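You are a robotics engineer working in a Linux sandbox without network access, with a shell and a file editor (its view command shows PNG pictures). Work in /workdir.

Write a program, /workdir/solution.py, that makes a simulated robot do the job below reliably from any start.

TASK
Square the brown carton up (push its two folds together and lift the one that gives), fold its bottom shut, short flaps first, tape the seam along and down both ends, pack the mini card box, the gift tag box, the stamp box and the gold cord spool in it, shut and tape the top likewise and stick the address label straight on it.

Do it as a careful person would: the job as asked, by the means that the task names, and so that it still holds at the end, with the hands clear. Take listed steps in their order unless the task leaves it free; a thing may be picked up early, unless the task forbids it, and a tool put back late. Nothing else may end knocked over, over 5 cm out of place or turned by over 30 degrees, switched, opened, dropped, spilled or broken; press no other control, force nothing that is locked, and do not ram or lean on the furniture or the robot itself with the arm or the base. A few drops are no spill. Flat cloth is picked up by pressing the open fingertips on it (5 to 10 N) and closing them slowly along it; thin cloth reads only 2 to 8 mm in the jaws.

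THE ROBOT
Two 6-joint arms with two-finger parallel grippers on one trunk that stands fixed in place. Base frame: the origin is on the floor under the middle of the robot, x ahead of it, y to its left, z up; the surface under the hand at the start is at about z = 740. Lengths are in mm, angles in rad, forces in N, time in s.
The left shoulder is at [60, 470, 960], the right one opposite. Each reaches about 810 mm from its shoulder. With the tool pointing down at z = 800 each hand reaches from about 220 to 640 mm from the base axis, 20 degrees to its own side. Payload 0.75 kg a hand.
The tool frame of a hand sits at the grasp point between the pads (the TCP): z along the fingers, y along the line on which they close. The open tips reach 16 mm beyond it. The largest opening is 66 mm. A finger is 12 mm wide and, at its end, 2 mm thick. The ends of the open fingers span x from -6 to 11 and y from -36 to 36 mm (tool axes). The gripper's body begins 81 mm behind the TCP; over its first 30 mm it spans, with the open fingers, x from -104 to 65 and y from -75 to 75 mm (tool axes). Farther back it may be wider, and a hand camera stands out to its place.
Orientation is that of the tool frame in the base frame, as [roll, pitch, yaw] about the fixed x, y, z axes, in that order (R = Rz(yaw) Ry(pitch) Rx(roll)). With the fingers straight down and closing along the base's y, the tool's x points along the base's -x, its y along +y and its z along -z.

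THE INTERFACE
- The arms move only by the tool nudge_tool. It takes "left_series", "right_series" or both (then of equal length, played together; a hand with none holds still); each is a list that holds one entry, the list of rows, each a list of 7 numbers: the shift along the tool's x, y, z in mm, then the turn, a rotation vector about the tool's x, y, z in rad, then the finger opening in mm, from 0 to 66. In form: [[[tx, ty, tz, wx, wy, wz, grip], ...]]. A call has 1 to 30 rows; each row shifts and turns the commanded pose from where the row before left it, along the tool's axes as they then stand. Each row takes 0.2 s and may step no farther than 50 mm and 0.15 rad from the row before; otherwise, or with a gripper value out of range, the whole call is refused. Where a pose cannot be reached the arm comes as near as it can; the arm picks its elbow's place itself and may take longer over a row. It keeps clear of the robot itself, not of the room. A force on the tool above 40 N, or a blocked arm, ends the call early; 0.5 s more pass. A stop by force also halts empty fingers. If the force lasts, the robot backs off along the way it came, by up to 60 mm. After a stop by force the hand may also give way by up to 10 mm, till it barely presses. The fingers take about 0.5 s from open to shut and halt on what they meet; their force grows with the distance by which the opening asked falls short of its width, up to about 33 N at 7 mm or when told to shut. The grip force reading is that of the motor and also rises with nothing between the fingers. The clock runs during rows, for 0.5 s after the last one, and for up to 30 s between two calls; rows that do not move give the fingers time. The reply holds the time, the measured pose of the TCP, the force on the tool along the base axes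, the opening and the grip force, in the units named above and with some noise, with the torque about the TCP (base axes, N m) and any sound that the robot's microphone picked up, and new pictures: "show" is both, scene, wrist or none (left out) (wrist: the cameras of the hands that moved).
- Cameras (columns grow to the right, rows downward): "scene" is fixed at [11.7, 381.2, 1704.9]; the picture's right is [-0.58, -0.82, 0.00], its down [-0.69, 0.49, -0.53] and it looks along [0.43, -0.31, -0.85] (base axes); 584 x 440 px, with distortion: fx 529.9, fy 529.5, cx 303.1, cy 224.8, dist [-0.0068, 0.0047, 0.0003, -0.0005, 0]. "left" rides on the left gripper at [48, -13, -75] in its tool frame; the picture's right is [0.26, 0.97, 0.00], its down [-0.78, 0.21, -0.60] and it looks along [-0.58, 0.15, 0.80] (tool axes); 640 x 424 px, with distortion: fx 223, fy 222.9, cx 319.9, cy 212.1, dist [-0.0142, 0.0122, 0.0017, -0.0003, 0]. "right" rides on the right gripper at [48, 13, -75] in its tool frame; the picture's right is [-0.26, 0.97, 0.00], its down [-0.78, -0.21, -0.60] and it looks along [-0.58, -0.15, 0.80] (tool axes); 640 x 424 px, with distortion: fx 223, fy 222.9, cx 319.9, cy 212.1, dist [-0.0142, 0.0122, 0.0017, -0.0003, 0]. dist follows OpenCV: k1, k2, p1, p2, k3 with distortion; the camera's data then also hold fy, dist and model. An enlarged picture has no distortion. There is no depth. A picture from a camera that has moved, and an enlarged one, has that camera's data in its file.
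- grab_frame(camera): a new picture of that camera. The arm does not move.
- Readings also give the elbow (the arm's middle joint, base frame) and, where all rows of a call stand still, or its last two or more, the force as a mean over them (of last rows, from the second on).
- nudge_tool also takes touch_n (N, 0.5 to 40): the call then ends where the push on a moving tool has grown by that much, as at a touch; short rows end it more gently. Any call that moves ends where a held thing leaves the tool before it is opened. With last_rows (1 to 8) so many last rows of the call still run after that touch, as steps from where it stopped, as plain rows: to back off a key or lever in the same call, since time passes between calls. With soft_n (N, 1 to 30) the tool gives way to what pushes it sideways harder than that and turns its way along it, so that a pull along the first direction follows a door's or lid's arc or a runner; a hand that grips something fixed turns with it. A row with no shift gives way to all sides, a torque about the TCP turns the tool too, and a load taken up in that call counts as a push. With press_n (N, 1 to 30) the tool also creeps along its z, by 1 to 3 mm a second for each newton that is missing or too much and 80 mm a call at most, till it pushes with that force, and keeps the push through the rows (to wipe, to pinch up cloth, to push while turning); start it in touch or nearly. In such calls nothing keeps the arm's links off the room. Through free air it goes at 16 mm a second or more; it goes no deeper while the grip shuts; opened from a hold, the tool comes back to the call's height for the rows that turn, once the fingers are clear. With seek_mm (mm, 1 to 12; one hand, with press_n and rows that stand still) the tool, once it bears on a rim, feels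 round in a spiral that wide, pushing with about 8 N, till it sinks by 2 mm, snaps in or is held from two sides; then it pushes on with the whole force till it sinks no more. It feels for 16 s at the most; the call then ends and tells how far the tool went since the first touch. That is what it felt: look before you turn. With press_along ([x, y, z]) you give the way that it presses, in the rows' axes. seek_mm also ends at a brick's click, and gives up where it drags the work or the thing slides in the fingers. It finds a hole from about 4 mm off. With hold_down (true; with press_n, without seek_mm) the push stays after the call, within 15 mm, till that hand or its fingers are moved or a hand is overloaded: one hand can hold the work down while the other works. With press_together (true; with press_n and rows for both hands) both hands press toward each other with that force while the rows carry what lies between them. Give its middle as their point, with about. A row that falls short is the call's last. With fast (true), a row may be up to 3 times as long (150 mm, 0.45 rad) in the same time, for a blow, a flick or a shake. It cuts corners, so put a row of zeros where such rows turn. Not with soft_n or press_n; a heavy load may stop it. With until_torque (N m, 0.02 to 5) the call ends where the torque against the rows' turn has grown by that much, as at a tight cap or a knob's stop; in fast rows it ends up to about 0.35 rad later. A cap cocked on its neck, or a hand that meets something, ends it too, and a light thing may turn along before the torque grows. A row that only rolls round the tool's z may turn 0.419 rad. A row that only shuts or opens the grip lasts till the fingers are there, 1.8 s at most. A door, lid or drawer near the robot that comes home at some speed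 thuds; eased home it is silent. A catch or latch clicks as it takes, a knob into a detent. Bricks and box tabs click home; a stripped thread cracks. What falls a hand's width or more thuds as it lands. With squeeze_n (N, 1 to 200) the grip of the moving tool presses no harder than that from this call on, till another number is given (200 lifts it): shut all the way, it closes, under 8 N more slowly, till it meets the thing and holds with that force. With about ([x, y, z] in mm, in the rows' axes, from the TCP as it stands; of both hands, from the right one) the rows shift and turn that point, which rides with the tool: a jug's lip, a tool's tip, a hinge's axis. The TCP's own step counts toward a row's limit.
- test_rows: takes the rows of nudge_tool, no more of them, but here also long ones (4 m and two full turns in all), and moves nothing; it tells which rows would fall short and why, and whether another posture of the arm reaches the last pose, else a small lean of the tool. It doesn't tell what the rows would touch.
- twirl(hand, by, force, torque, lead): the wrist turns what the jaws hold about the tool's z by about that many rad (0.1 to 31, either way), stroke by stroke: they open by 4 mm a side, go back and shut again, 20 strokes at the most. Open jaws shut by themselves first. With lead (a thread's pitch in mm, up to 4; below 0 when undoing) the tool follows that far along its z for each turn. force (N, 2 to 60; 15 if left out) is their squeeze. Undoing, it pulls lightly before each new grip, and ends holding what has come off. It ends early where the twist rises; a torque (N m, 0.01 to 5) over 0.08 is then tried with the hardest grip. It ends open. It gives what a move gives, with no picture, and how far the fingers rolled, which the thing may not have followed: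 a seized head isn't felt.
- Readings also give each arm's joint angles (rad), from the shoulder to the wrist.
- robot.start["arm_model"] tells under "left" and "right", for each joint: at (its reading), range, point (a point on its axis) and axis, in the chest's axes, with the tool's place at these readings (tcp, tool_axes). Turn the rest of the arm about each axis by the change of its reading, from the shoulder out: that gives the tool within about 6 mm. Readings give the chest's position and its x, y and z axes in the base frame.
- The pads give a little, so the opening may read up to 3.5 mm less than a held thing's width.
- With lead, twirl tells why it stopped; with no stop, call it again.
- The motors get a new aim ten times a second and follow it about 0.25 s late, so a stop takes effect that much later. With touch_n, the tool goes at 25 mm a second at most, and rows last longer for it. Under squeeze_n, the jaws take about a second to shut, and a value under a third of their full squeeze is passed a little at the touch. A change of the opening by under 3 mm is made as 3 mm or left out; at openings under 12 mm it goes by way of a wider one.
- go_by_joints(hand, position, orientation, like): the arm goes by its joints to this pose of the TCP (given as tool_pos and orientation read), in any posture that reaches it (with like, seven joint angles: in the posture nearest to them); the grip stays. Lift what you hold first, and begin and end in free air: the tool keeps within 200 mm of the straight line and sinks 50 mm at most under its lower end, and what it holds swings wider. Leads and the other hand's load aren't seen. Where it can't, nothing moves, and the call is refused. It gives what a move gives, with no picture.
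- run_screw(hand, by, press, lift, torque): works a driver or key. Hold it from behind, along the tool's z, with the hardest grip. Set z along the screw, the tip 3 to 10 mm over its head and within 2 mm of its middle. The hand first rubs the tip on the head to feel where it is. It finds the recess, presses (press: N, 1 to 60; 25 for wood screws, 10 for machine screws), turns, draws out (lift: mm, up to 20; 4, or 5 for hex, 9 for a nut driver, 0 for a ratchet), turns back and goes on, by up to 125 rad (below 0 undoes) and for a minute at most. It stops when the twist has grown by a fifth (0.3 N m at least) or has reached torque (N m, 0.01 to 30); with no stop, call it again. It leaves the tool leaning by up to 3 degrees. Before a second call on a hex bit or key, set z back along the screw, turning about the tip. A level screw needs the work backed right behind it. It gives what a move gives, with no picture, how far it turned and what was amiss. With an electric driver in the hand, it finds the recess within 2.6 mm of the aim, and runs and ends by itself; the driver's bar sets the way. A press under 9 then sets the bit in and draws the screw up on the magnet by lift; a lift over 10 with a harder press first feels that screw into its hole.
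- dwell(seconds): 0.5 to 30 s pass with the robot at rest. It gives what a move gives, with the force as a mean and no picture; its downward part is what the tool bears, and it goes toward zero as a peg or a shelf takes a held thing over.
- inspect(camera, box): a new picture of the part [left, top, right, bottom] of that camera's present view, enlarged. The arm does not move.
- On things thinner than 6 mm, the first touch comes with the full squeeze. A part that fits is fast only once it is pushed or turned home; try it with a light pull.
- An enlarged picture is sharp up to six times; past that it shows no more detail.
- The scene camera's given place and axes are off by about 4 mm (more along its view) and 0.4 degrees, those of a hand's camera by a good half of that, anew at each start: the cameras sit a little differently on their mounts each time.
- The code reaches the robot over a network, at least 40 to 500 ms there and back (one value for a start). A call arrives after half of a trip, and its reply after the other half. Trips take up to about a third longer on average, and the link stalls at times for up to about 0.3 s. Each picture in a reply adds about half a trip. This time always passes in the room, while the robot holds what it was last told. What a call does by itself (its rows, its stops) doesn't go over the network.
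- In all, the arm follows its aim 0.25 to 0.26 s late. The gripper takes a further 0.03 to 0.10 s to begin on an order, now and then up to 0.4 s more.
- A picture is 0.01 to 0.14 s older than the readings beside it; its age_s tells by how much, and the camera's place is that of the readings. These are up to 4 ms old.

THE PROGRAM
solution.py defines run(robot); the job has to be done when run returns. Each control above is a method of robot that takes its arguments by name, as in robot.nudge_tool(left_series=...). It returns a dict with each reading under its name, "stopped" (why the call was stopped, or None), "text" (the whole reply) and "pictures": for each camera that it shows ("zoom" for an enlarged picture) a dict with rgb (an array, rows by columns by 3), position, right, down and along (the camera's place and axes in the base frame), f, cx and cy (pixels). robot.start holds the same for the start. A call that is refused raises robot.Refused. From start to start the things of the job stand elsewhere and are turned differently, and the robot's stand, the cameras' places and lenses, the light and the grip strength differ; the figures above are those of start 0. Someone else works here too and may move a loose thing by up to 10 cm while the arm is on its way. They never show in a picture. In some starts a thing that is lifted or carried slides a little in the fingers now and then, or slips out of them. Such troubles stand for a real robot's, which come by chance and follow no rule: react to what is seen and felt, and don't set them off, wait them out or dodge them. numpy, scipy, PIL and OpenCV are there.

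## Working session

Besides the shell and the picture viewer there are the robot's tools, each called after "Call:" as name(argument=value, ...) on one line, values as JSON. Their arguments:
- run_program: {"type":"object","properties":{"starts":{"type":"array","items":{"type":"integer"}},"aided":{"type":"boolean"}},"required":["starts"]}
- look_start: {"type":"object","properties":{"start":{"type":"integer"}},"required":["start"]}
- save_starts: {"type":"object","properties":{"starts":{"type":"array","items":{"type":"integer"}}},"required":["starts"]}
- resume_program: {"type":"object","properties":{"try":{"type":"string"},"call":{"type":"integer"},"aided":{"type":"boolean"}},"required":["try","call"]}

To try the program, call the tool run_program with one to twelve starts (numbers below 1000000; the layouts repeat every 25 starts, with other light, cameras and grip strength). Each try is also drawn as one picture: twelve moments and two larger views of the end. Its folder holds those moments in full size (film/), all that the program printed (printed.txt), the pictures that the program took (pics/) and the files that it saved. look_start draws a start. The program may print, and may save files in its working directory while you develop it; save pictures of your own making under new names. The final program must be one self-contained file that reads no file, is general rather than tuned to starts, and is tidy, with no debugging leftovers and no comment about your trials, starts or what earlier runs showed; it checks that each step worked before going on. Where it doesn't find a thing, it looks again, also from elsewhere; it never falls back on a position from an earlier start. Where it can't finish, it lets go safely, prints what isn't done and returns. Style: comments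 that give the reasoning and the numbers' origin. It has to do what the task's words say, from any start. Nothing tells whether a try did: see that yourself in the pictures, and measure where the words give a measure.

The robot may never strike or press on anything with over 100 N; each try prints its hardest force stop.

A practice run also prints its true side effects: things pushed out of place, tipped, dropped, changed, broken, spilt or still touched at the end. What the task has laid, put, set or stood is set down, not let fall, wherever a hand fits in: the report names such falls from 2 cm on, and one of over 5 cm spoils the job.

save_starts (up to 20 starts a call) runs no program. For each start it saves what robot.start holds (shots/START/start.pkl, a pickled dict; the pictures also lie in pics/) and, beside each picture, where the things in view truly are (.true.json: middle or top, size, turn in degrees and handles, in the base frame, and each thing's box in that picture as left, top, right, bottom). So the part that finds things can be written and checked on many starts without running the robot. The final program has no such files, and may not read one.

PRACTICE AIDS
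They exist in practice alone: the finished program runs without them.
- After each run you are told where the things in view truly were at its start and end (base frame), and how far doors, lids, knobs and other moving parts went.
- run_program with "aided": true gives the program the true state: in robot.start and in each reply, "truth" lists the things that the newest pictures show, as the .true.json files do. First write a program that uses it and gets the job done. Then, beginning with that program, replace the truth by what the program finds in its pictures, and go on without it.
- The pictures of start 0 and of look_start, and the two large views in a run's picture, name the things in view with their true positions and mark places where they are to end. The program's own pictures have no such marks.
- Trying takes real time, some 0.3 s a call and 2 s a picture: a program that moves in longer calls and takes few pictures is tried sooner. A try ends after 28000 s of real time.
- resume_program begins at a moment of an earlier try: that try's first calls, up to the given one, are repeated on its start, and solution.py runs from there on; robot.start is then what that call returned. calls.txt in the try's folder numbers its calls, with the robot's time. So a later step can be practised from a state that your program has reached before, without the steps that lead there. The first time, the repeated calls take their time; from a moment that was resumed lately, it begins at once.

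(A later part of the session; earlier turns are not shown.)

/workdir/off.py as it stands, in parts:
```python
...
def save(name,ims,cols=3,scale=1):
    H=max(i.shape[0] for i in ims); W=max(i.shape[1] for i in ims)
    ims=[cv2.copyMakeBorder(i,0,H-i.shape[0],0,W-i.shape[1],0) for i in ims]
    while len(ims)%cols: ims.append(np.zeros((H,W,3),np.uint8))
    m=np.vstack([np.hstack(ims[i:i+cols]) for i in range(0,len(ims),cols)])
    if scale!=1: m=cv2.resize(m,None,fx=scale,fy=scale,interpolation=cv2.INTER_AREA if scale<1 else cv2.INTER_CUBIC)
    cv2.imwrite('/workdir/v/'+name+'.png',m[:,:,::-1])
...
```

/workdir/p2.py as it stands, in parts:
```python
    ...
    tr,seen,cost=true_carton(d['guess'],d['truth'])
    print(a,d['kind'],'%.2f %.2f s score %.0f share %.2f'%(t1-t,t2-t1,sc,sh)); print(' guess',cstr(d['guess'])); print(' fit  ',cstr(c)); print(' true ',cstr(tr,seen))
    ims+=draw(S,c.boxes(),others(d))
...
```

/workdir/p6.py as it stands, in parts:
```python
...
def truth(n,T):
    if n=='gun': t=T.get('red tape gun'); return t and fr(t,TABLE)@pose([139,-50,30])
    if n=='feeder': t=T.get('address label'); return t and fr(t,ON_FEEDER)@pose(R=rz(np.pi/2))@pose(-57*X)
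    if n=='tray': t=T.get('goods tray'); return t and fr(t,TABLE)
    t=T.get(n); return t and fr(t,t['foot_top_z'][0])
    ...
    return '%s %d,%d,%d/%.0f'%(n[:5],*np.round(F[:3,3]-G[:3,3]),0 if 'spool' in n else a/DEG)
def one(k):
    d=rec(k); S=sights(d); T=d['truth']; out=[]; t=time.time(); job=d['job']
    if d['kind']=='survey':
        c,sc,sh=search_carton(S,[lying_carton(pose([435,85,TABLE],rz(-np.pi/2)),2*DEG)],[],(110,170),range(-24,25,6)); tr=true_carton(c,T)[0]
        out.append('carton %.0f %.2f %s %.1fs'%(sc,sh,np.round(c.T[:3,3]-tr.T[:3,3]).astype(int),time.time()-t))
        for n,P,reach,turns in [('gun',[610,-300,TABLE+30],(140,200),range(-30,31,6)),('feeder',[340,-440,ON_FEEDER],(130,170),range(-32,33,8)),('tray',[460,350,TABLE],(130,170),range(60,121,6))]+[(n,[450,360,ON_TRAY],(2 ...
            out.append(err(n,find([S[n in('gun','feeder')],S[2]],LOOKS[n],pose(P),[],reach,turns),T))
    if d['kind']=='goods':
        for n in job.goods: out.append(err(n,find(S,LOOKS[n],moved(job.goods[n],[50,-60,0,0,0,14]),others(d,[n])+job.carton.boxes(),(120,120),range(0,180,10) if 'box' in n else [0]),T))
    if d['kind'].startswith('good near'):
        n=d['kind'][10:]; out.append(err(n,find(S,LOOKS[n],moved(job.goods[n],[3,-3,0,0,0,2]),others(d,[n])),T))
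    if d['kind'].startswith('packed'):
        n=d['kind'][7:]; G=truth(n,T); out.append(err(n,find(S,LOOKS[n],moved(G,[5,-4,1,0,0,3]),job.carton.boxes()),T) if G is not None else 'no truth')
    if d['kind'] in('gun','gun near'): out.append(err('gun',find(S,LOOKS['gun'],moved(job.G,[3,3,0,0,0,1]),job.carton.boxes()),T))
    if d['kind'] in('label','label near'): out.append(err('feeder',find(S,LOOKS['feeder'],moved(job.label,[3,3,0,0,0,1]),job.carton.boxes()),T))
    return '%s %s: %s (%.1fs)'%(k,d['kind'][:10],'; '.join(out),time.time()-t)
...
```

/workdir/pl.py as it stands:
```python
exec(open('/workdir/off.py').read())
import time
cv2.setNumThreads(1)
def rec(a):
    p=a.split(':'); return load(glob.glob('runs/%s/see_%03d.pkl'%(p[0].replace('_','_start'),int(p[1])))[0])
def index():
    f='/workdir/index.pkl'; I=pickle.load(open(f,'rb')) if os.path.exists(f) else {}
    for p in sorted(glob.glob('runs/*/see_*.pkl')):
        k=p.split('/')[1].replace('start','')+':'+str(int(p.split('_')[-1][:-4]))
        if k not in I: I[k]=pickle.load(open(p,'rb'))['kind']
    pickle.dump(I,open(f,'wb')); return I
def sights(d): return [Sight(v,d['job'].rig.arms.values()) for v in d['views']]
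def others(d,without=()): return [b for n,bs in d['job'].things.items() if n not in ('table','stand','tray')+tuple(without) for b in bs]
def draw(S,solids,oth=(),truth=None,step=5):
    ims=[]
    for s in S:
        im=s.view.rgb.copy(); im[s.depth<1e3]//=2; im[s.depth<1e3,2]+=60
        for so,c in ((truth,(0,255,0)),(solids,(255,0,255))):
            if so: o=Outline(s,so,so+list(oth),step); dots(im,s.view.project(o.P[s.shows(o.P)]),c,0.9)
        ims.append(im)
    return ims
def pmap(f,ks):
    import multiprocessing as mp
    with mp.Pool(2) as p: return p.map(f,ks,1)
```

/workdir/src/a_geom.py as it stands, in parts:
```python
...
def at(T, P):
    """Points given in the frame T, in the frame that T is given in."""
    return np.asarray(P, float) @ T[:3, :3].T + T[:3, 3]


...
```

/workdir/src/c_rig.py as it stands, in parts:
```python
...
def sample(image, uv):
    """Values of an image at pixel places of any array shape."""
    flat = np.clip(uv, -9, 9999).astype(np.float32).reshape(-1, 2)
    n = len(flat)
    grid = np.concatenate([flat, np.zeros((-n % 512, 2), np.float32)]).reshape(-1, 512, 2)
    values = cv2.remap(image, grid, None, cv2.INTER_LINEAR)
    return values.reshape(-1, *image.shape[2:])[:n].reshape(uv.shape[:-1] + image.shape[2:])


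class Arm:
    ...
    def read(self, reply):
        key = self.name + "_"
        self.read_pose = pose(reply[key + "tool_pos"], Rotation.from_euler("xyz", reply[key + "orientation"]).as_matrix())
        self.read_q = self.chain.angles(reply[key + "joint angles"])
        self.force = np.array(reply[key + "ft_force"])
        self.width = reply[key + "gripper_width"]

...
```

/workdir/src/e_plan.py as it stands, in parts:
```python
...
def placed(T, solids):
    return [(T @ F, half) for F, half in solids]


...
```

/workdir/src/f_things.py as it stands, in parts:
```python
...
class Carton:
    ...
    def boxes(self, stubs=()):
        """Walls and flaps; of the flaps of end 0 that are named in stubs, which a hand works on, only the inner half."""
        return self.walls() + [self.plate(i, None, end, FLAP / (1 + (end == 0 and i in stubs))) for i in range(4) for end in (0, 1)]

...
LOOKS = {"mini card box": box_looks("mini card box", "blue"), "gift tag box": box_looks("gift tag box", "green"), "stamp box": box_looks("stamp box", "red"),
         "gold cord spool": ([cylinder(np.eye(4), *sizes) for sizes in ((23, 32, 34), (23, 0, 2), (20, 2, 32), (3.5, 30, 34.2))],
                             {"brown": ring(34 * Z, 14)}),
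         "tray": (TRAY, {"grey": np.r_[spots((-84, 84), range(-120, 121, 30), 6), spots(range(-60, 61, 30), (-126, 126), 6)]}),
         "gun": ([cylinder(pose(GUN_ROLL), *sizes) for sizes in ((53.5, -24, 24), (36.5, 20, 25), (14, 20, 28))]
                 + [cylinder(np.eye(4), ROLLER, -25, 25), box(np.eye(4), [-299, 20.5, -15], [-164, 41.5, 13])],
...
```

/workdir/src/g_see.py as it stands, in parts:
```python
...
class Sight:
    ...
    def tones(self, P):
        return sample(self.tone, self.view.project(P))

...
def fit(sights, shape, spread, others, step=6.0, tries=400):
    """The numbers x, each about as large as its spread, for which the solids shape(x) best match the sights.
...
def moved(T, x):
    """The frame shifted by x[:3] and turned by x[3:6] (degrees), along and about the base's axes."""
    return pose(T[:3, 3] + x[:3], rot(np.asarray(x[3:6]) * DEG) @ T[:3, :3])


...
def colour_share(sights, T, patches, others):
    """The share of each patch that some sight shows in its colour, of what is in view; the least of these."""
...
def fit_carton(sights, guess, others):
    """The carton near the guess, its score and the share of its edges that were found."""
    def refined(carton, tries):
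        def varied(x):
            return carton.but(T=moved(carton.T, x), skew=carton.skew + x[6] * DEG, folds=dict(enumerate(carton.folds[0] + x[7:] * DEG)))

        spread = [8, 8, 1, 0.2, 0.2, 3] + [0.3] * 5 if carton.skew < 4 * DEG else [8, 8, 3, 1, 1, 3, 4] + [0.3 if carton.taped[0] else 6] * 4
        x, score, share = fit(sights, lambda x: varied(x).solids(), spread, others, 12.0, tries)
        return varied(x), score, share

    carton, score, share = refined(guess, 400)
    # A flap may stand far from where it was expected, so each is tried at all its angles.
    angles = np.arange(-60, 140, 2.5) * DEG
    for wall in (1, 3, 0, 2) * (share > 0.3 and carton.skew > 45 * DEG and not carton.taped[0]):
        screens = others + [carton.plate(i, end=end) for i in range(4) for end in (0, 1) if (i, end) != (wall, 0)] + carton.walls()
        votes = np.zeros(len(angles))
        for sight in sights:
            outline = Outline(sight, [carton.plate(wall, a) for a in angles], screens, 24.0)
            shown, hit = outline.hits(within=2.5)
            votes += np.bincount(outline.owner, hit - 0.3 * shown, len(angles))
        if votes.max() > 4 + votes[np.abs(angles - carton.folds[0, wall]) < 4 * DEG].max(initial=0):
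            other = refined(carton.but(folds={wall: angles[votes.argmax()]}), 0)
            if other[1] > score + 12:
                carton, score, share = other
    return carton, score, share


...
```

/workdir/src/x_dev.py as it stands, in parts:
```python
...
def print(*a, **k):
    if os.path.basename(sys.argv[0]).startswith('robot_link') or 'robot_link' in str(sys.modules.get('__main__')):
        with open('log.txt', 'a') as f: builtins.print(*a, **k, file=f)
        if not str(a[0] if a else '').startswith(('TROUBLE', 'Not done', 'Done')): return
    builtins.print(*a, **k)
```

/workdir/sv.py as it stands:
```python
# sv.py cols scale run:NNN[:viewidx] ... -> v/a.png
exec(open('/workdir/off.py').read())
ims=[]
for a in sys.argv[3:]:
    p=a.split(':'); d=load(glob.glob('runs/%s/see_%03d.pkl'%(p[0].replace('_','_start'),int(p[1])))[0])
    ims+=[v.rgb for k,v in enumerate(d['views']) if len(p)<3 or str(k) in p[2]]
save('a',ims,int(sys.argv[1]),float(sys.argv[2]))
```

```bash
cd /workdir && sed -i 's/for wall in (1, 3, 0, 2) \* (share > 0.3 and carton.skew > 45 \* DEG and not carton.taped\[0\]):/for wall in (1, 3, 0, 2) if share > 0.3 and carton.skew > 45 * DEG and not carton.taped[0] else ():/' src/g_see.py && export OMP_NUM_THREADS=1 && time python3 p6.py survey
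```

```text
063_0:33 survey: carton 577 0.79 [-5 -3 -1] 2.5s; gun -8,-6,-2/-1; feede -9,-2,-3/-1; tray 1,-5,-4/-1; mini  -1,-5,-3/-0; gift  -1,-4,-2/-0; stamp NONE; gold  -2,-3,-2/0 (5.5s)
057_14:33 survey: carton 610 0.79 [0 1 0] 2.0s; gun 4,4,0/0; feede 2,3,-1/-0; tray 0,3,-6/1; mini  -3,4,-4/0; gift  -3,3,-3/1; stamp -3,3,-2/1; gold  0,1,-2/0 (4.6s)
063_4:33 survey: carton 334 0.65 [0 0 0] 2.1s; gun 4,-1,0/0; feede 2,-2,-1/-0; tray 5,0,-4/-0; mini  4,1,-3/-1; gift  3,1,-1/-0; stamp 4,1,-1/0; gold  NONE (5.0s)
072_31:33 survey: carton 567 0.74 [0 1 1] 2.1s; gun 3,1,-1/-1; feede 0,0,1/0; tray 4,-1,-5/-0; mini  0,1,0/0; gift  0,1,0/-0; stamp -1,-1,0/1; gold  NONE (4.9s)
065_33:33 survey: carton 515 0.74 [-3  0  1] 2.7s; gun -3,1,2/-1; feede -3,3,-1/0; tray 3,5,-4/-0; mini  0,2,0/-1; gift  -1,1,0/-1; stamp 1,3,0/-3; gold  NONE (5.6s)
065_46:33 survey: carton 633 0.80 [-2 -1  0] 3.3s; gun -2,-1,-1/-1; feede -3,-6,-1/2; tray 2,-2,-6/-0; mini  1,-1,-2/-1; gift  0,-1,-2/-0; stamp 0,-1,-1/0; gold  NONE (6.5s)
072_47:33 survey: carton 501 0.68 [-1  0  2] 2.3s; gun 1,2,2/-0; feede -3,0,2/0; tray 5,0,-2/0; mini  2,1,0/0; gift  1,1,0/-0; stamp 1,1,0/2; gold  1,2,1/0 (5.0s)
real	0m22.423s
user	0m39.105s
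sys	0m1.223s
```

```bash
cd /workdir && export OMP_NUM_THREADS=1 && time python3 p6.py goods "good near" packed gun label | cut -c1-170 | awk '{print}' > /tmp/o.txt; wc -l /tmp/o.txt; grep -c NONE /tmp/o.txt; grep NONE /tmp/o.txt; grep 072_ /tmp/o.txt | grep -v NONE | head -40; python3 sv.py 2 1 072_31:33:02 072_31:324:0 072_31:326
```

```text
0 /tmp/o.txt
0multiprocessing.pool.RemoteTraceback: 
"""
Traceback (most recent call last):
  File "/workdir/p6.py", line 27, in one
    n=d['kind'][7:]; G=truth(n,T); out.append(err(n,find(S,LOOKS[n],moved(G,[5,-4,1,0,0,3]),job.carton.boxes()),T) if G is not None else 'no truth')
                                                    ~~~~^^^^^^^^^^^^^^^^^^^^^^^^^^^^^^^^^^^^^^^^^^^^^^^^^^^^^^^
  File "/workdir/src/g_see.py", line 224, in find
    x, score, share = fit(sights, lambda x: placed(moved(F, x), solids), [5, 5, 2, 0.3, 0.3, 4], others)
                      ~~~^^^^^^^^^^^^^^^^^^^^^^^^^^^^^^^^^^^^^^^^^^^^^^^^^^^^^^^^^^^^^^^^^^^^^^^^^^^^^^^
  File "/workdir/src/g_see.py", line 177, in fit
    xs = np.vstack([x, best(np.pad(dice.normal(size=(tries, count)), ((0, 0), (0, len(x) - count))), 15, 5.0)])
                       ~~~~^^^^^^^^^^^^^^^^^^^^^^^^^^^^^^^^^^^^^^^^^^^^^^^^^^^^^^^^^^^^^^^^^^^^^^^^^^^^^^^^^^
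  File "/workdir/src/g_see.py", line 173, in best
    return xs[np.argsort(0.5 * (xs ** 2).sum(1) - sum(outline.score(P, within) for outline, P in placed(xs)))[:number]]
                                                  ~~~^^^^^^^^^^^^^^^^^^^^^^^^^^^^^^^^^^^^^^^^^^^^^^^^^^^^^^^
  File "/workdir/src/g_see.py", line 173, in <genexpr>
    return xs[np.argsort(0.5 * (xs ** 2).sum(1) - sum(outline.score(P, within) for outline, P in placed(xs)))[:number]]
                                                      ~~~~~~~~~~~~~^^^^^^^^^^^
  File "/workdir/src/g_see.py", line 144, in score
    shown, hit = self.hits(P, within)
                 ~~~~~~~~~^^^^^^^^^^^
  File "/workdir/src/g_see.py", line 139, in hits
    shown = self.sight.shows(P)
  File "/workdir/src/g_see.py", line 61, in shows
    return sample(self.depth, self.view.project(P)) > np.abs((P - self.view.eye) @ self.view.T[:3, 2])
           ~~~~~~^^^^^^^^^^^^^^^^^^^^^^^^^^^^^^^^^^
  File "/workdir/src/c_rig.py", line 61, in sample
    values = cv2.remap(image, grid, None, cv2.INTER_LINEAR)
cv2.error: OpenCV(4.12.0) /io/opencv/modules/imgproc/src/imgwarp.cpp:1703: error: (-215:Assertion failed) !_map1.empty() in function 'remap'

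"""

The above exception was the direct cause of the following exception:

Traceback (most recent call last):
  File "/workdir/p6.py", line 33, in <module>
    print('\n'.join(pmap(one,ks)))
                    ~~~~^^^^^^^^
  File "<string>", line 24, in pmap
cv2.error: OpenCV(4.12.0) /io/opencv/modules/imgproc/src/imgwarp.cpp:1703: error: (-215:Assertion failed) !_map1.empty() in function 'remap'


real	0m15.541s
user	0m28.229s
sys	0m1.727s
```

View /workdir/v/a.png

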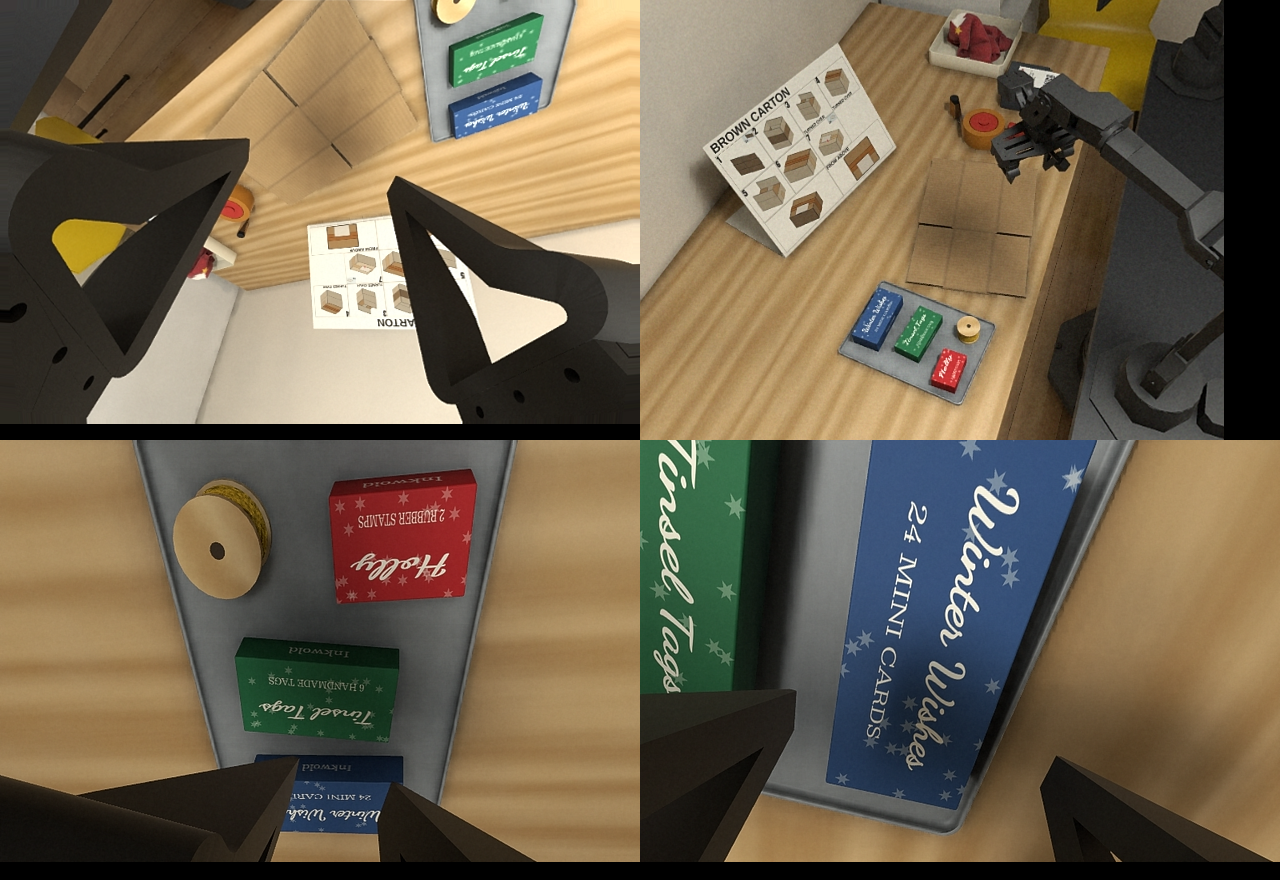

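```bash
cd /workdir && sed -i 's/np.zeros((-n % 512, 2), np.float32)/np.zeros((512 - n % 512, 2), np.float32)/' src/c_rig.py && export OMP_NUM_THREADS=1 && time python3 p6.py goods "good near" packed gun label | cut -c1-170 > /tmp/o.txt; wc -l /tmp/o.txt; grep -c NONE /tmp/o.txt; grep NONE /tmp/o.txt; grep 072_31 /tmp/o.txt | grep -v NONE | head -40
```

```text
74 /tmp/o.txt
13
062_0:190 gun near: gun NONE (0.0s)
063_0:191 gun near: gun NONE (0.0s)
063_0:372 goods: gold  NONE (0.1s)
063_4:190 gun near: gun NONE (0.0s)
063_4:300 goods: mini  NONE; gift  NONE; stamp NONE; gold  NONE (3.1s)
063_4:365 packed sta: stamp NONE (0.0s)
063_4:369 goods: gold  NONE (0.1s)
063_4:478 gun near: gun NONE (0.0s)
072_31:397 packed sta: stamp NONE (0.0s)
072_31:514 gun near: gun NONE (0.0s)
072_31:577 label near: feede NONE (0.0s)
072_47:216 gun near: gun NONE (0.0s)
072_47:581 label near: feede NONE (0.0s)
072_31:199 gun: gun 2,1,2/-1 (0.1s)
072_31:216 gun near: gun 2,2,0/-0 (0.0s)
072_31:324 goods: mini  0,-1,-1/-0; gift  -1,-1,0/-0; stamp -1,-1,-1/-0; gold  0,-1,0/0 (1.3s)
072_31:326 good near : mini  0,0,2/-0 (0.0s)
072_31:346 packed min: mini  1,2,2/-1 (0.0s)
072_31:350 goods: gift  -1,-1,-1/-0; stamp -1,-1,-1/0; gold  0,-1,0/0 (0.7s)
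072_31:352 good near : gift  0,1,1/0 (0.0s)
072_31:370 packed gif: gift  1,0,1/-0 (0.0s)
072_31:374 goods: stamp -1,-1,0/0; gold  0,-1,0/0 (0.5s)
072_31:376 good near : stamp 0,0,1/-0 (0.0s)
072_31:401 goods: gold  0,0,0/0 (0.1s)
072_31:403 good near : gold  0,1,2/0 (0.0s)
072_31:419 packed gol: gold  1,0,1/0 (0.0s)
072_31:497 gun: gun 1,4,2/-0 (0.1s)
072_31:569 label: feede 1,1,0/-0 (0.1s)
072_31:588 label over:  (0.0s)
real	0m16.992s
user	0m31.488s
sys	0m1.395s
```

```bash
cd /workdir && cat > p7.py <<'EOF'
src=open('/workdir/p6.py').read(); exec(src[:src.index('def one(k)')])
ims=[]
for a in sys.argv[1:]:
    k,n=a.split('='); n=[m for m in LOOKS if m.startswith(n)][0]; d=rec(k); S=sights(d); F=truth(n,d['truth']); job=d['job']
    so,pa=LOOKS[n]; oth=job.carton.boxes()
    if F is None: print(a,'no truth'); ims+=[S[0].view.rgb]; continue
    x,sc,sh=fit(S,lambda x:placed(moved(F,x),so),[5,5,2,.3,.3,4],oth); F=moved(F,x)
    print(a,x.round(1),'score %.0f share %.2f'%(sc,sh),{c:round(colour_share(S,F,{c:P},oth),2) for c,P in pa.items()},{c:np.median(S[0].tones(at(F,P))@[[1,0],[-1,-1],[0,1]],0).round(2) for c,P in pa.items()})
    ims+=draw(S[:1],placed(F,so),oth)
save('a',ims,3,0.66)
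EOF
python3 p7.py 072_31:514=gun 063_0:372=gold 063_4:300=mini 063_4:365=stamp 072_31:577=feed 072_31:397=stamp
```

```text
072_31:514=gun [ 3.   2.4  0.5  0.1 -0.1  0.1] score 104 share 0.85 {'red': np.float64(0.5), 'amber': np.float64(0.25)} {'red': array([ 0.5 , -0.02]), 'amber': array([ 0.02, -0.03])}
063_0:372=gold [-1.7 -4.1 -0.5 -0.  -0.   0. ] score 70 share 0.92 {'brown': np.float64(1.0)} {'brown': array([ 0.19, -0.38])}
063_4:300=mini [ 2.3  0.2 -0.3  0.  -0.  -0.3] score 34 share 0.86 {'blue': 0.0} {'blue': array([0., 0.])}
063_4:365=stamp [ 2.8  3.6  0.8  0.  -0.   1.1] score 19 share 0.68 {'red': 0.0} {'red': array([0., 0.])}
072_31:577=feed [ 7.8  2.6 -0.9  0.1 -0.2  2.1] score 56 share 0.84 {'white': np.float64(1.0), 'dark': np.float64(0.0)} {'white': array([-0.04, -0.02]), 'dark': array([-0.04, -0.  ])}
072_31:397=stamp [0. 0. 0. 0. 0. 0.] score 0 share 0.00 {'red': 0.0} {'red': array([0., 0.])}
```

View /workdir/v/a.png

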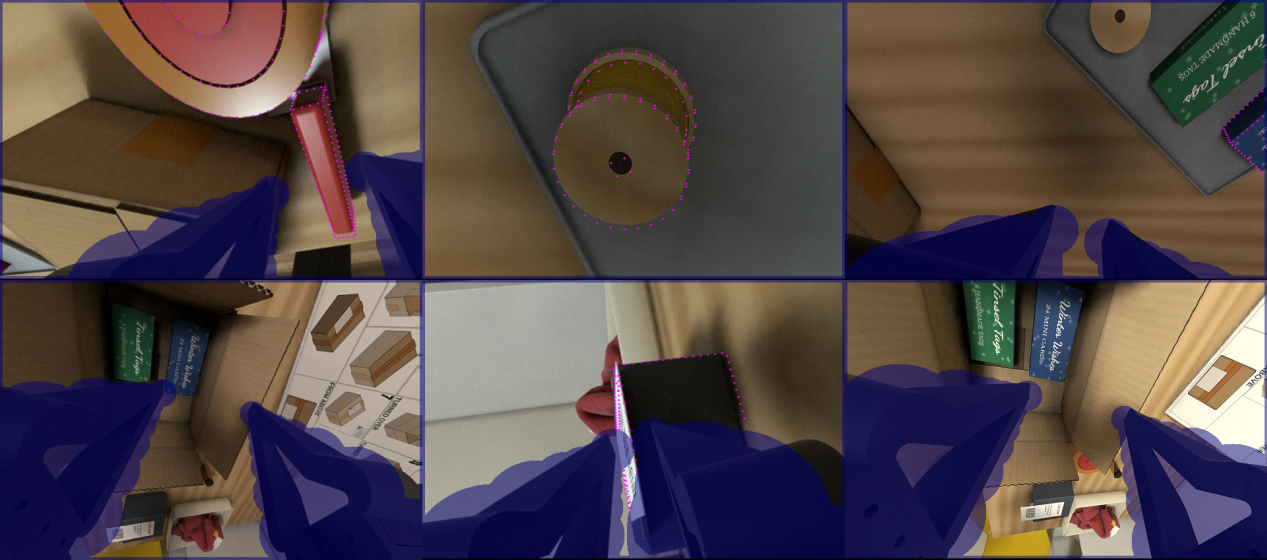

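```bash
cd /workdir && grep -n -i "stamp\|MOVED\|stopped" runs/063_start4/log.txt | cut -c1-220; echo; grep -n -i "stamp\|MOVED\|stopped\|left the" runs/072_start31/log.txt | cut -c1-220; cat lg.sh lq.sh
```

```text
71:   MOVED red tape gun [411.0, -179.0, 769.0] [409.0, -190.0, 769.0]
118:   MOVED mini card box [487.0, 445.0, 761.0] [352.0, 646.0, 761.0]
119:   MOVED gift tag box [399.0, 426.0, 758.0] [311.0, 561.0, 758.0]
120:   MOVED stamp box [304.0, 460.0, 759.0] [219.0, 537.0, 759.0]
121:   MOVED gold cord spool [319.0, 366.0, 761.0] [274.0, 476.0, 761.0]
130:   pack stamp box 6.09 (180,0,8,14)
134:stopped: out of reach
136:stopped: out of reach
175:   MOVED red tape gun [409.0, -190.0, 769.0] [417.0, -181.0, 769.0]

136:   pack stamp box 1.18 (180,-14,0,14)
137:   [call 383] stopped in row 4 (left hand): the held thing left the tool; the commanded pose is now the measured one
138:stopped: stopped in row 4 (left hand): the held thing left the tool; the commanded pose is now the measured one
183:   MOVED red tape gun [515.0, -164.0, 769.0] [530.0, -169.0, 769.0]
for d in runs/$1*; do echo "#### $d"; grep -v 'pick look\|  plan ' $d/log.txt | cut -c1-${2:-150} | sed 's/== checkpoint/==/; s/  */ /g'; done
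for d in runs/$1*; do echo "#### $d"; grep -v 'pick \|  plan \|heard\|^  *#\|^==\|slide\|swing\|floor\|^20 \| short ' $d/log.txt | awk '/^carton/ && $NF<22 {next} {print}' | sed 's/  */ /g; s/F1\[[^]]*\]//; s/up\[[^]]*\]//' | cut -c1-${2:-130}; done
```

```bash
cd /workdir && sed -n 72,123p runs/063_start4/log.txt | grep -v "pick look" | cut -c1-170
```

```text
held shut [186] K[400 52 871] hd -35 up[-0 -0 57] skew 89 F0[91,90,90,90] F1[?,?,-1,3] off 3
   pick take up the tape gun right 2.80 (-10,2,45,-15)
   pick take up the tape gun right 2.73 (-10,2,45,-15)
      gun t388 [12. -9.  1.] swivel 8.5 pry 1.3 roller [139.   6.  72.] axis [ -0. -57.  -1.] elev 100 F [-8.7 -5.8 -4.5]
      gun t394 [13. -8.  1.] swivel 7.9 pry 1.7 roller [147.   3.  78.] axis [ -0. -57.  -1.] elev 101 F [11.6  8.  -5. ]
   [call 216] heard: rip
   [call 217] heard: rip
   [call 219] heard: rip, rip, rip
   pick hold the carton left 0.14 z[-0.41 -0.58 -0.71] y[-0.35  0.81 -0.46]
   [call 221] heard: rip
   [call 222] heard: rip, rip, rip, rip
   [call 224] heard: rip
   heard heard: ripheard: ripheard: rip, rip, ripheard: ripheard: rip, rip, rip, ripheard: rip
   [call 226] heard: rip
   [call 228] heard: snap
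   heard heard: ripheard: snap
carton [241] K[401 49 871] hd -34 up[-0 -0 57] skew 89 F0[91,90,90,90] F1[?,?,-1,2] off 7
== checkpoint bottom at call 241, t=468.8
   pick take hold of the carton left 1.42 (35,42,0,-1)
   pick take hold of the carton right 0.68 (45,42,0,1)
carton [253] K[498 20 823] hd -90 up[ 0 57 -0] skew 91 F0[1,1,-1,?] F1[90,90,90,90] off 8
   plan [1] 2.14 (left,(0,-30,1))
   plan [1] 2.97 (right,(-40,30,-1))
carton [267] K[436 24 792] hd -89 up[ 0 -0 57] skew 91 F0[1,2,-1,1] F1[90,?,90,?] off 6
== checkpoint over at call 267, t=522.8
   swing [395  50]
   plan [1] 0.78 (left,(0,-30,1))
   plan [3] 0.22 (left,(0,10,-1))
   plan [1] 1.52 (right,(-20,40,1))
   plan [3] 0.20 (right,(0,-10,1))
carton [280] K[393 54 792] hd -90 up[ 0 -0 57] skew 91 F0[1,1,-1,0] F1[90,?,90,?] off 5
   plan [3, 1] 3.29 (right,(z[ 0.39  0.47 -0.79] y[-0.89  0.41 -0.19],0,0)) (left,(-20,30,-1))
   plan [3, 1] 1.37 (right,(0,-10,1)) (left,(z[ 0.17 -0.24 -0.96] y[-0.94  0.26 -0.23],0,20))
held [290] K[393 49 792] hd -91 up[0 0 57] skew 91 F0[1,-44,-1,-48] F1[?,90,90,90] |l d[-13 -17 9] w0 |r d[20 -6 3] w2
carton [297] K[402 51 792] hd -92 up[-0 0 57] skew 91 F0[1,-23,-1,-25] F1[90,?,90,?] off 16
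   MOVED mini card box [487.0, 445.0, 761.0] [352.0, 646.0, 761.0]
   MOVED gift tag box [399.0, 426.0, 758.0] [311.0, 561.0, 758.0]
   MOVED stamp box [304.0, 460.0, 759.0] [219.0, 537.0, 759.0]
   MOVED gold cord spool [319.0, 366.0, 761.0] [274.0, 476.0, 761.0]
   pack mini card box 1.24 (180,-14,0,14)
    left ([439.0, 79.0, 764.0], 'in carton', array([-29.,  37., -28.]), -91.0, 3, [744.0, 785.0]) d [-1. -0. -1.] w 65.9
```

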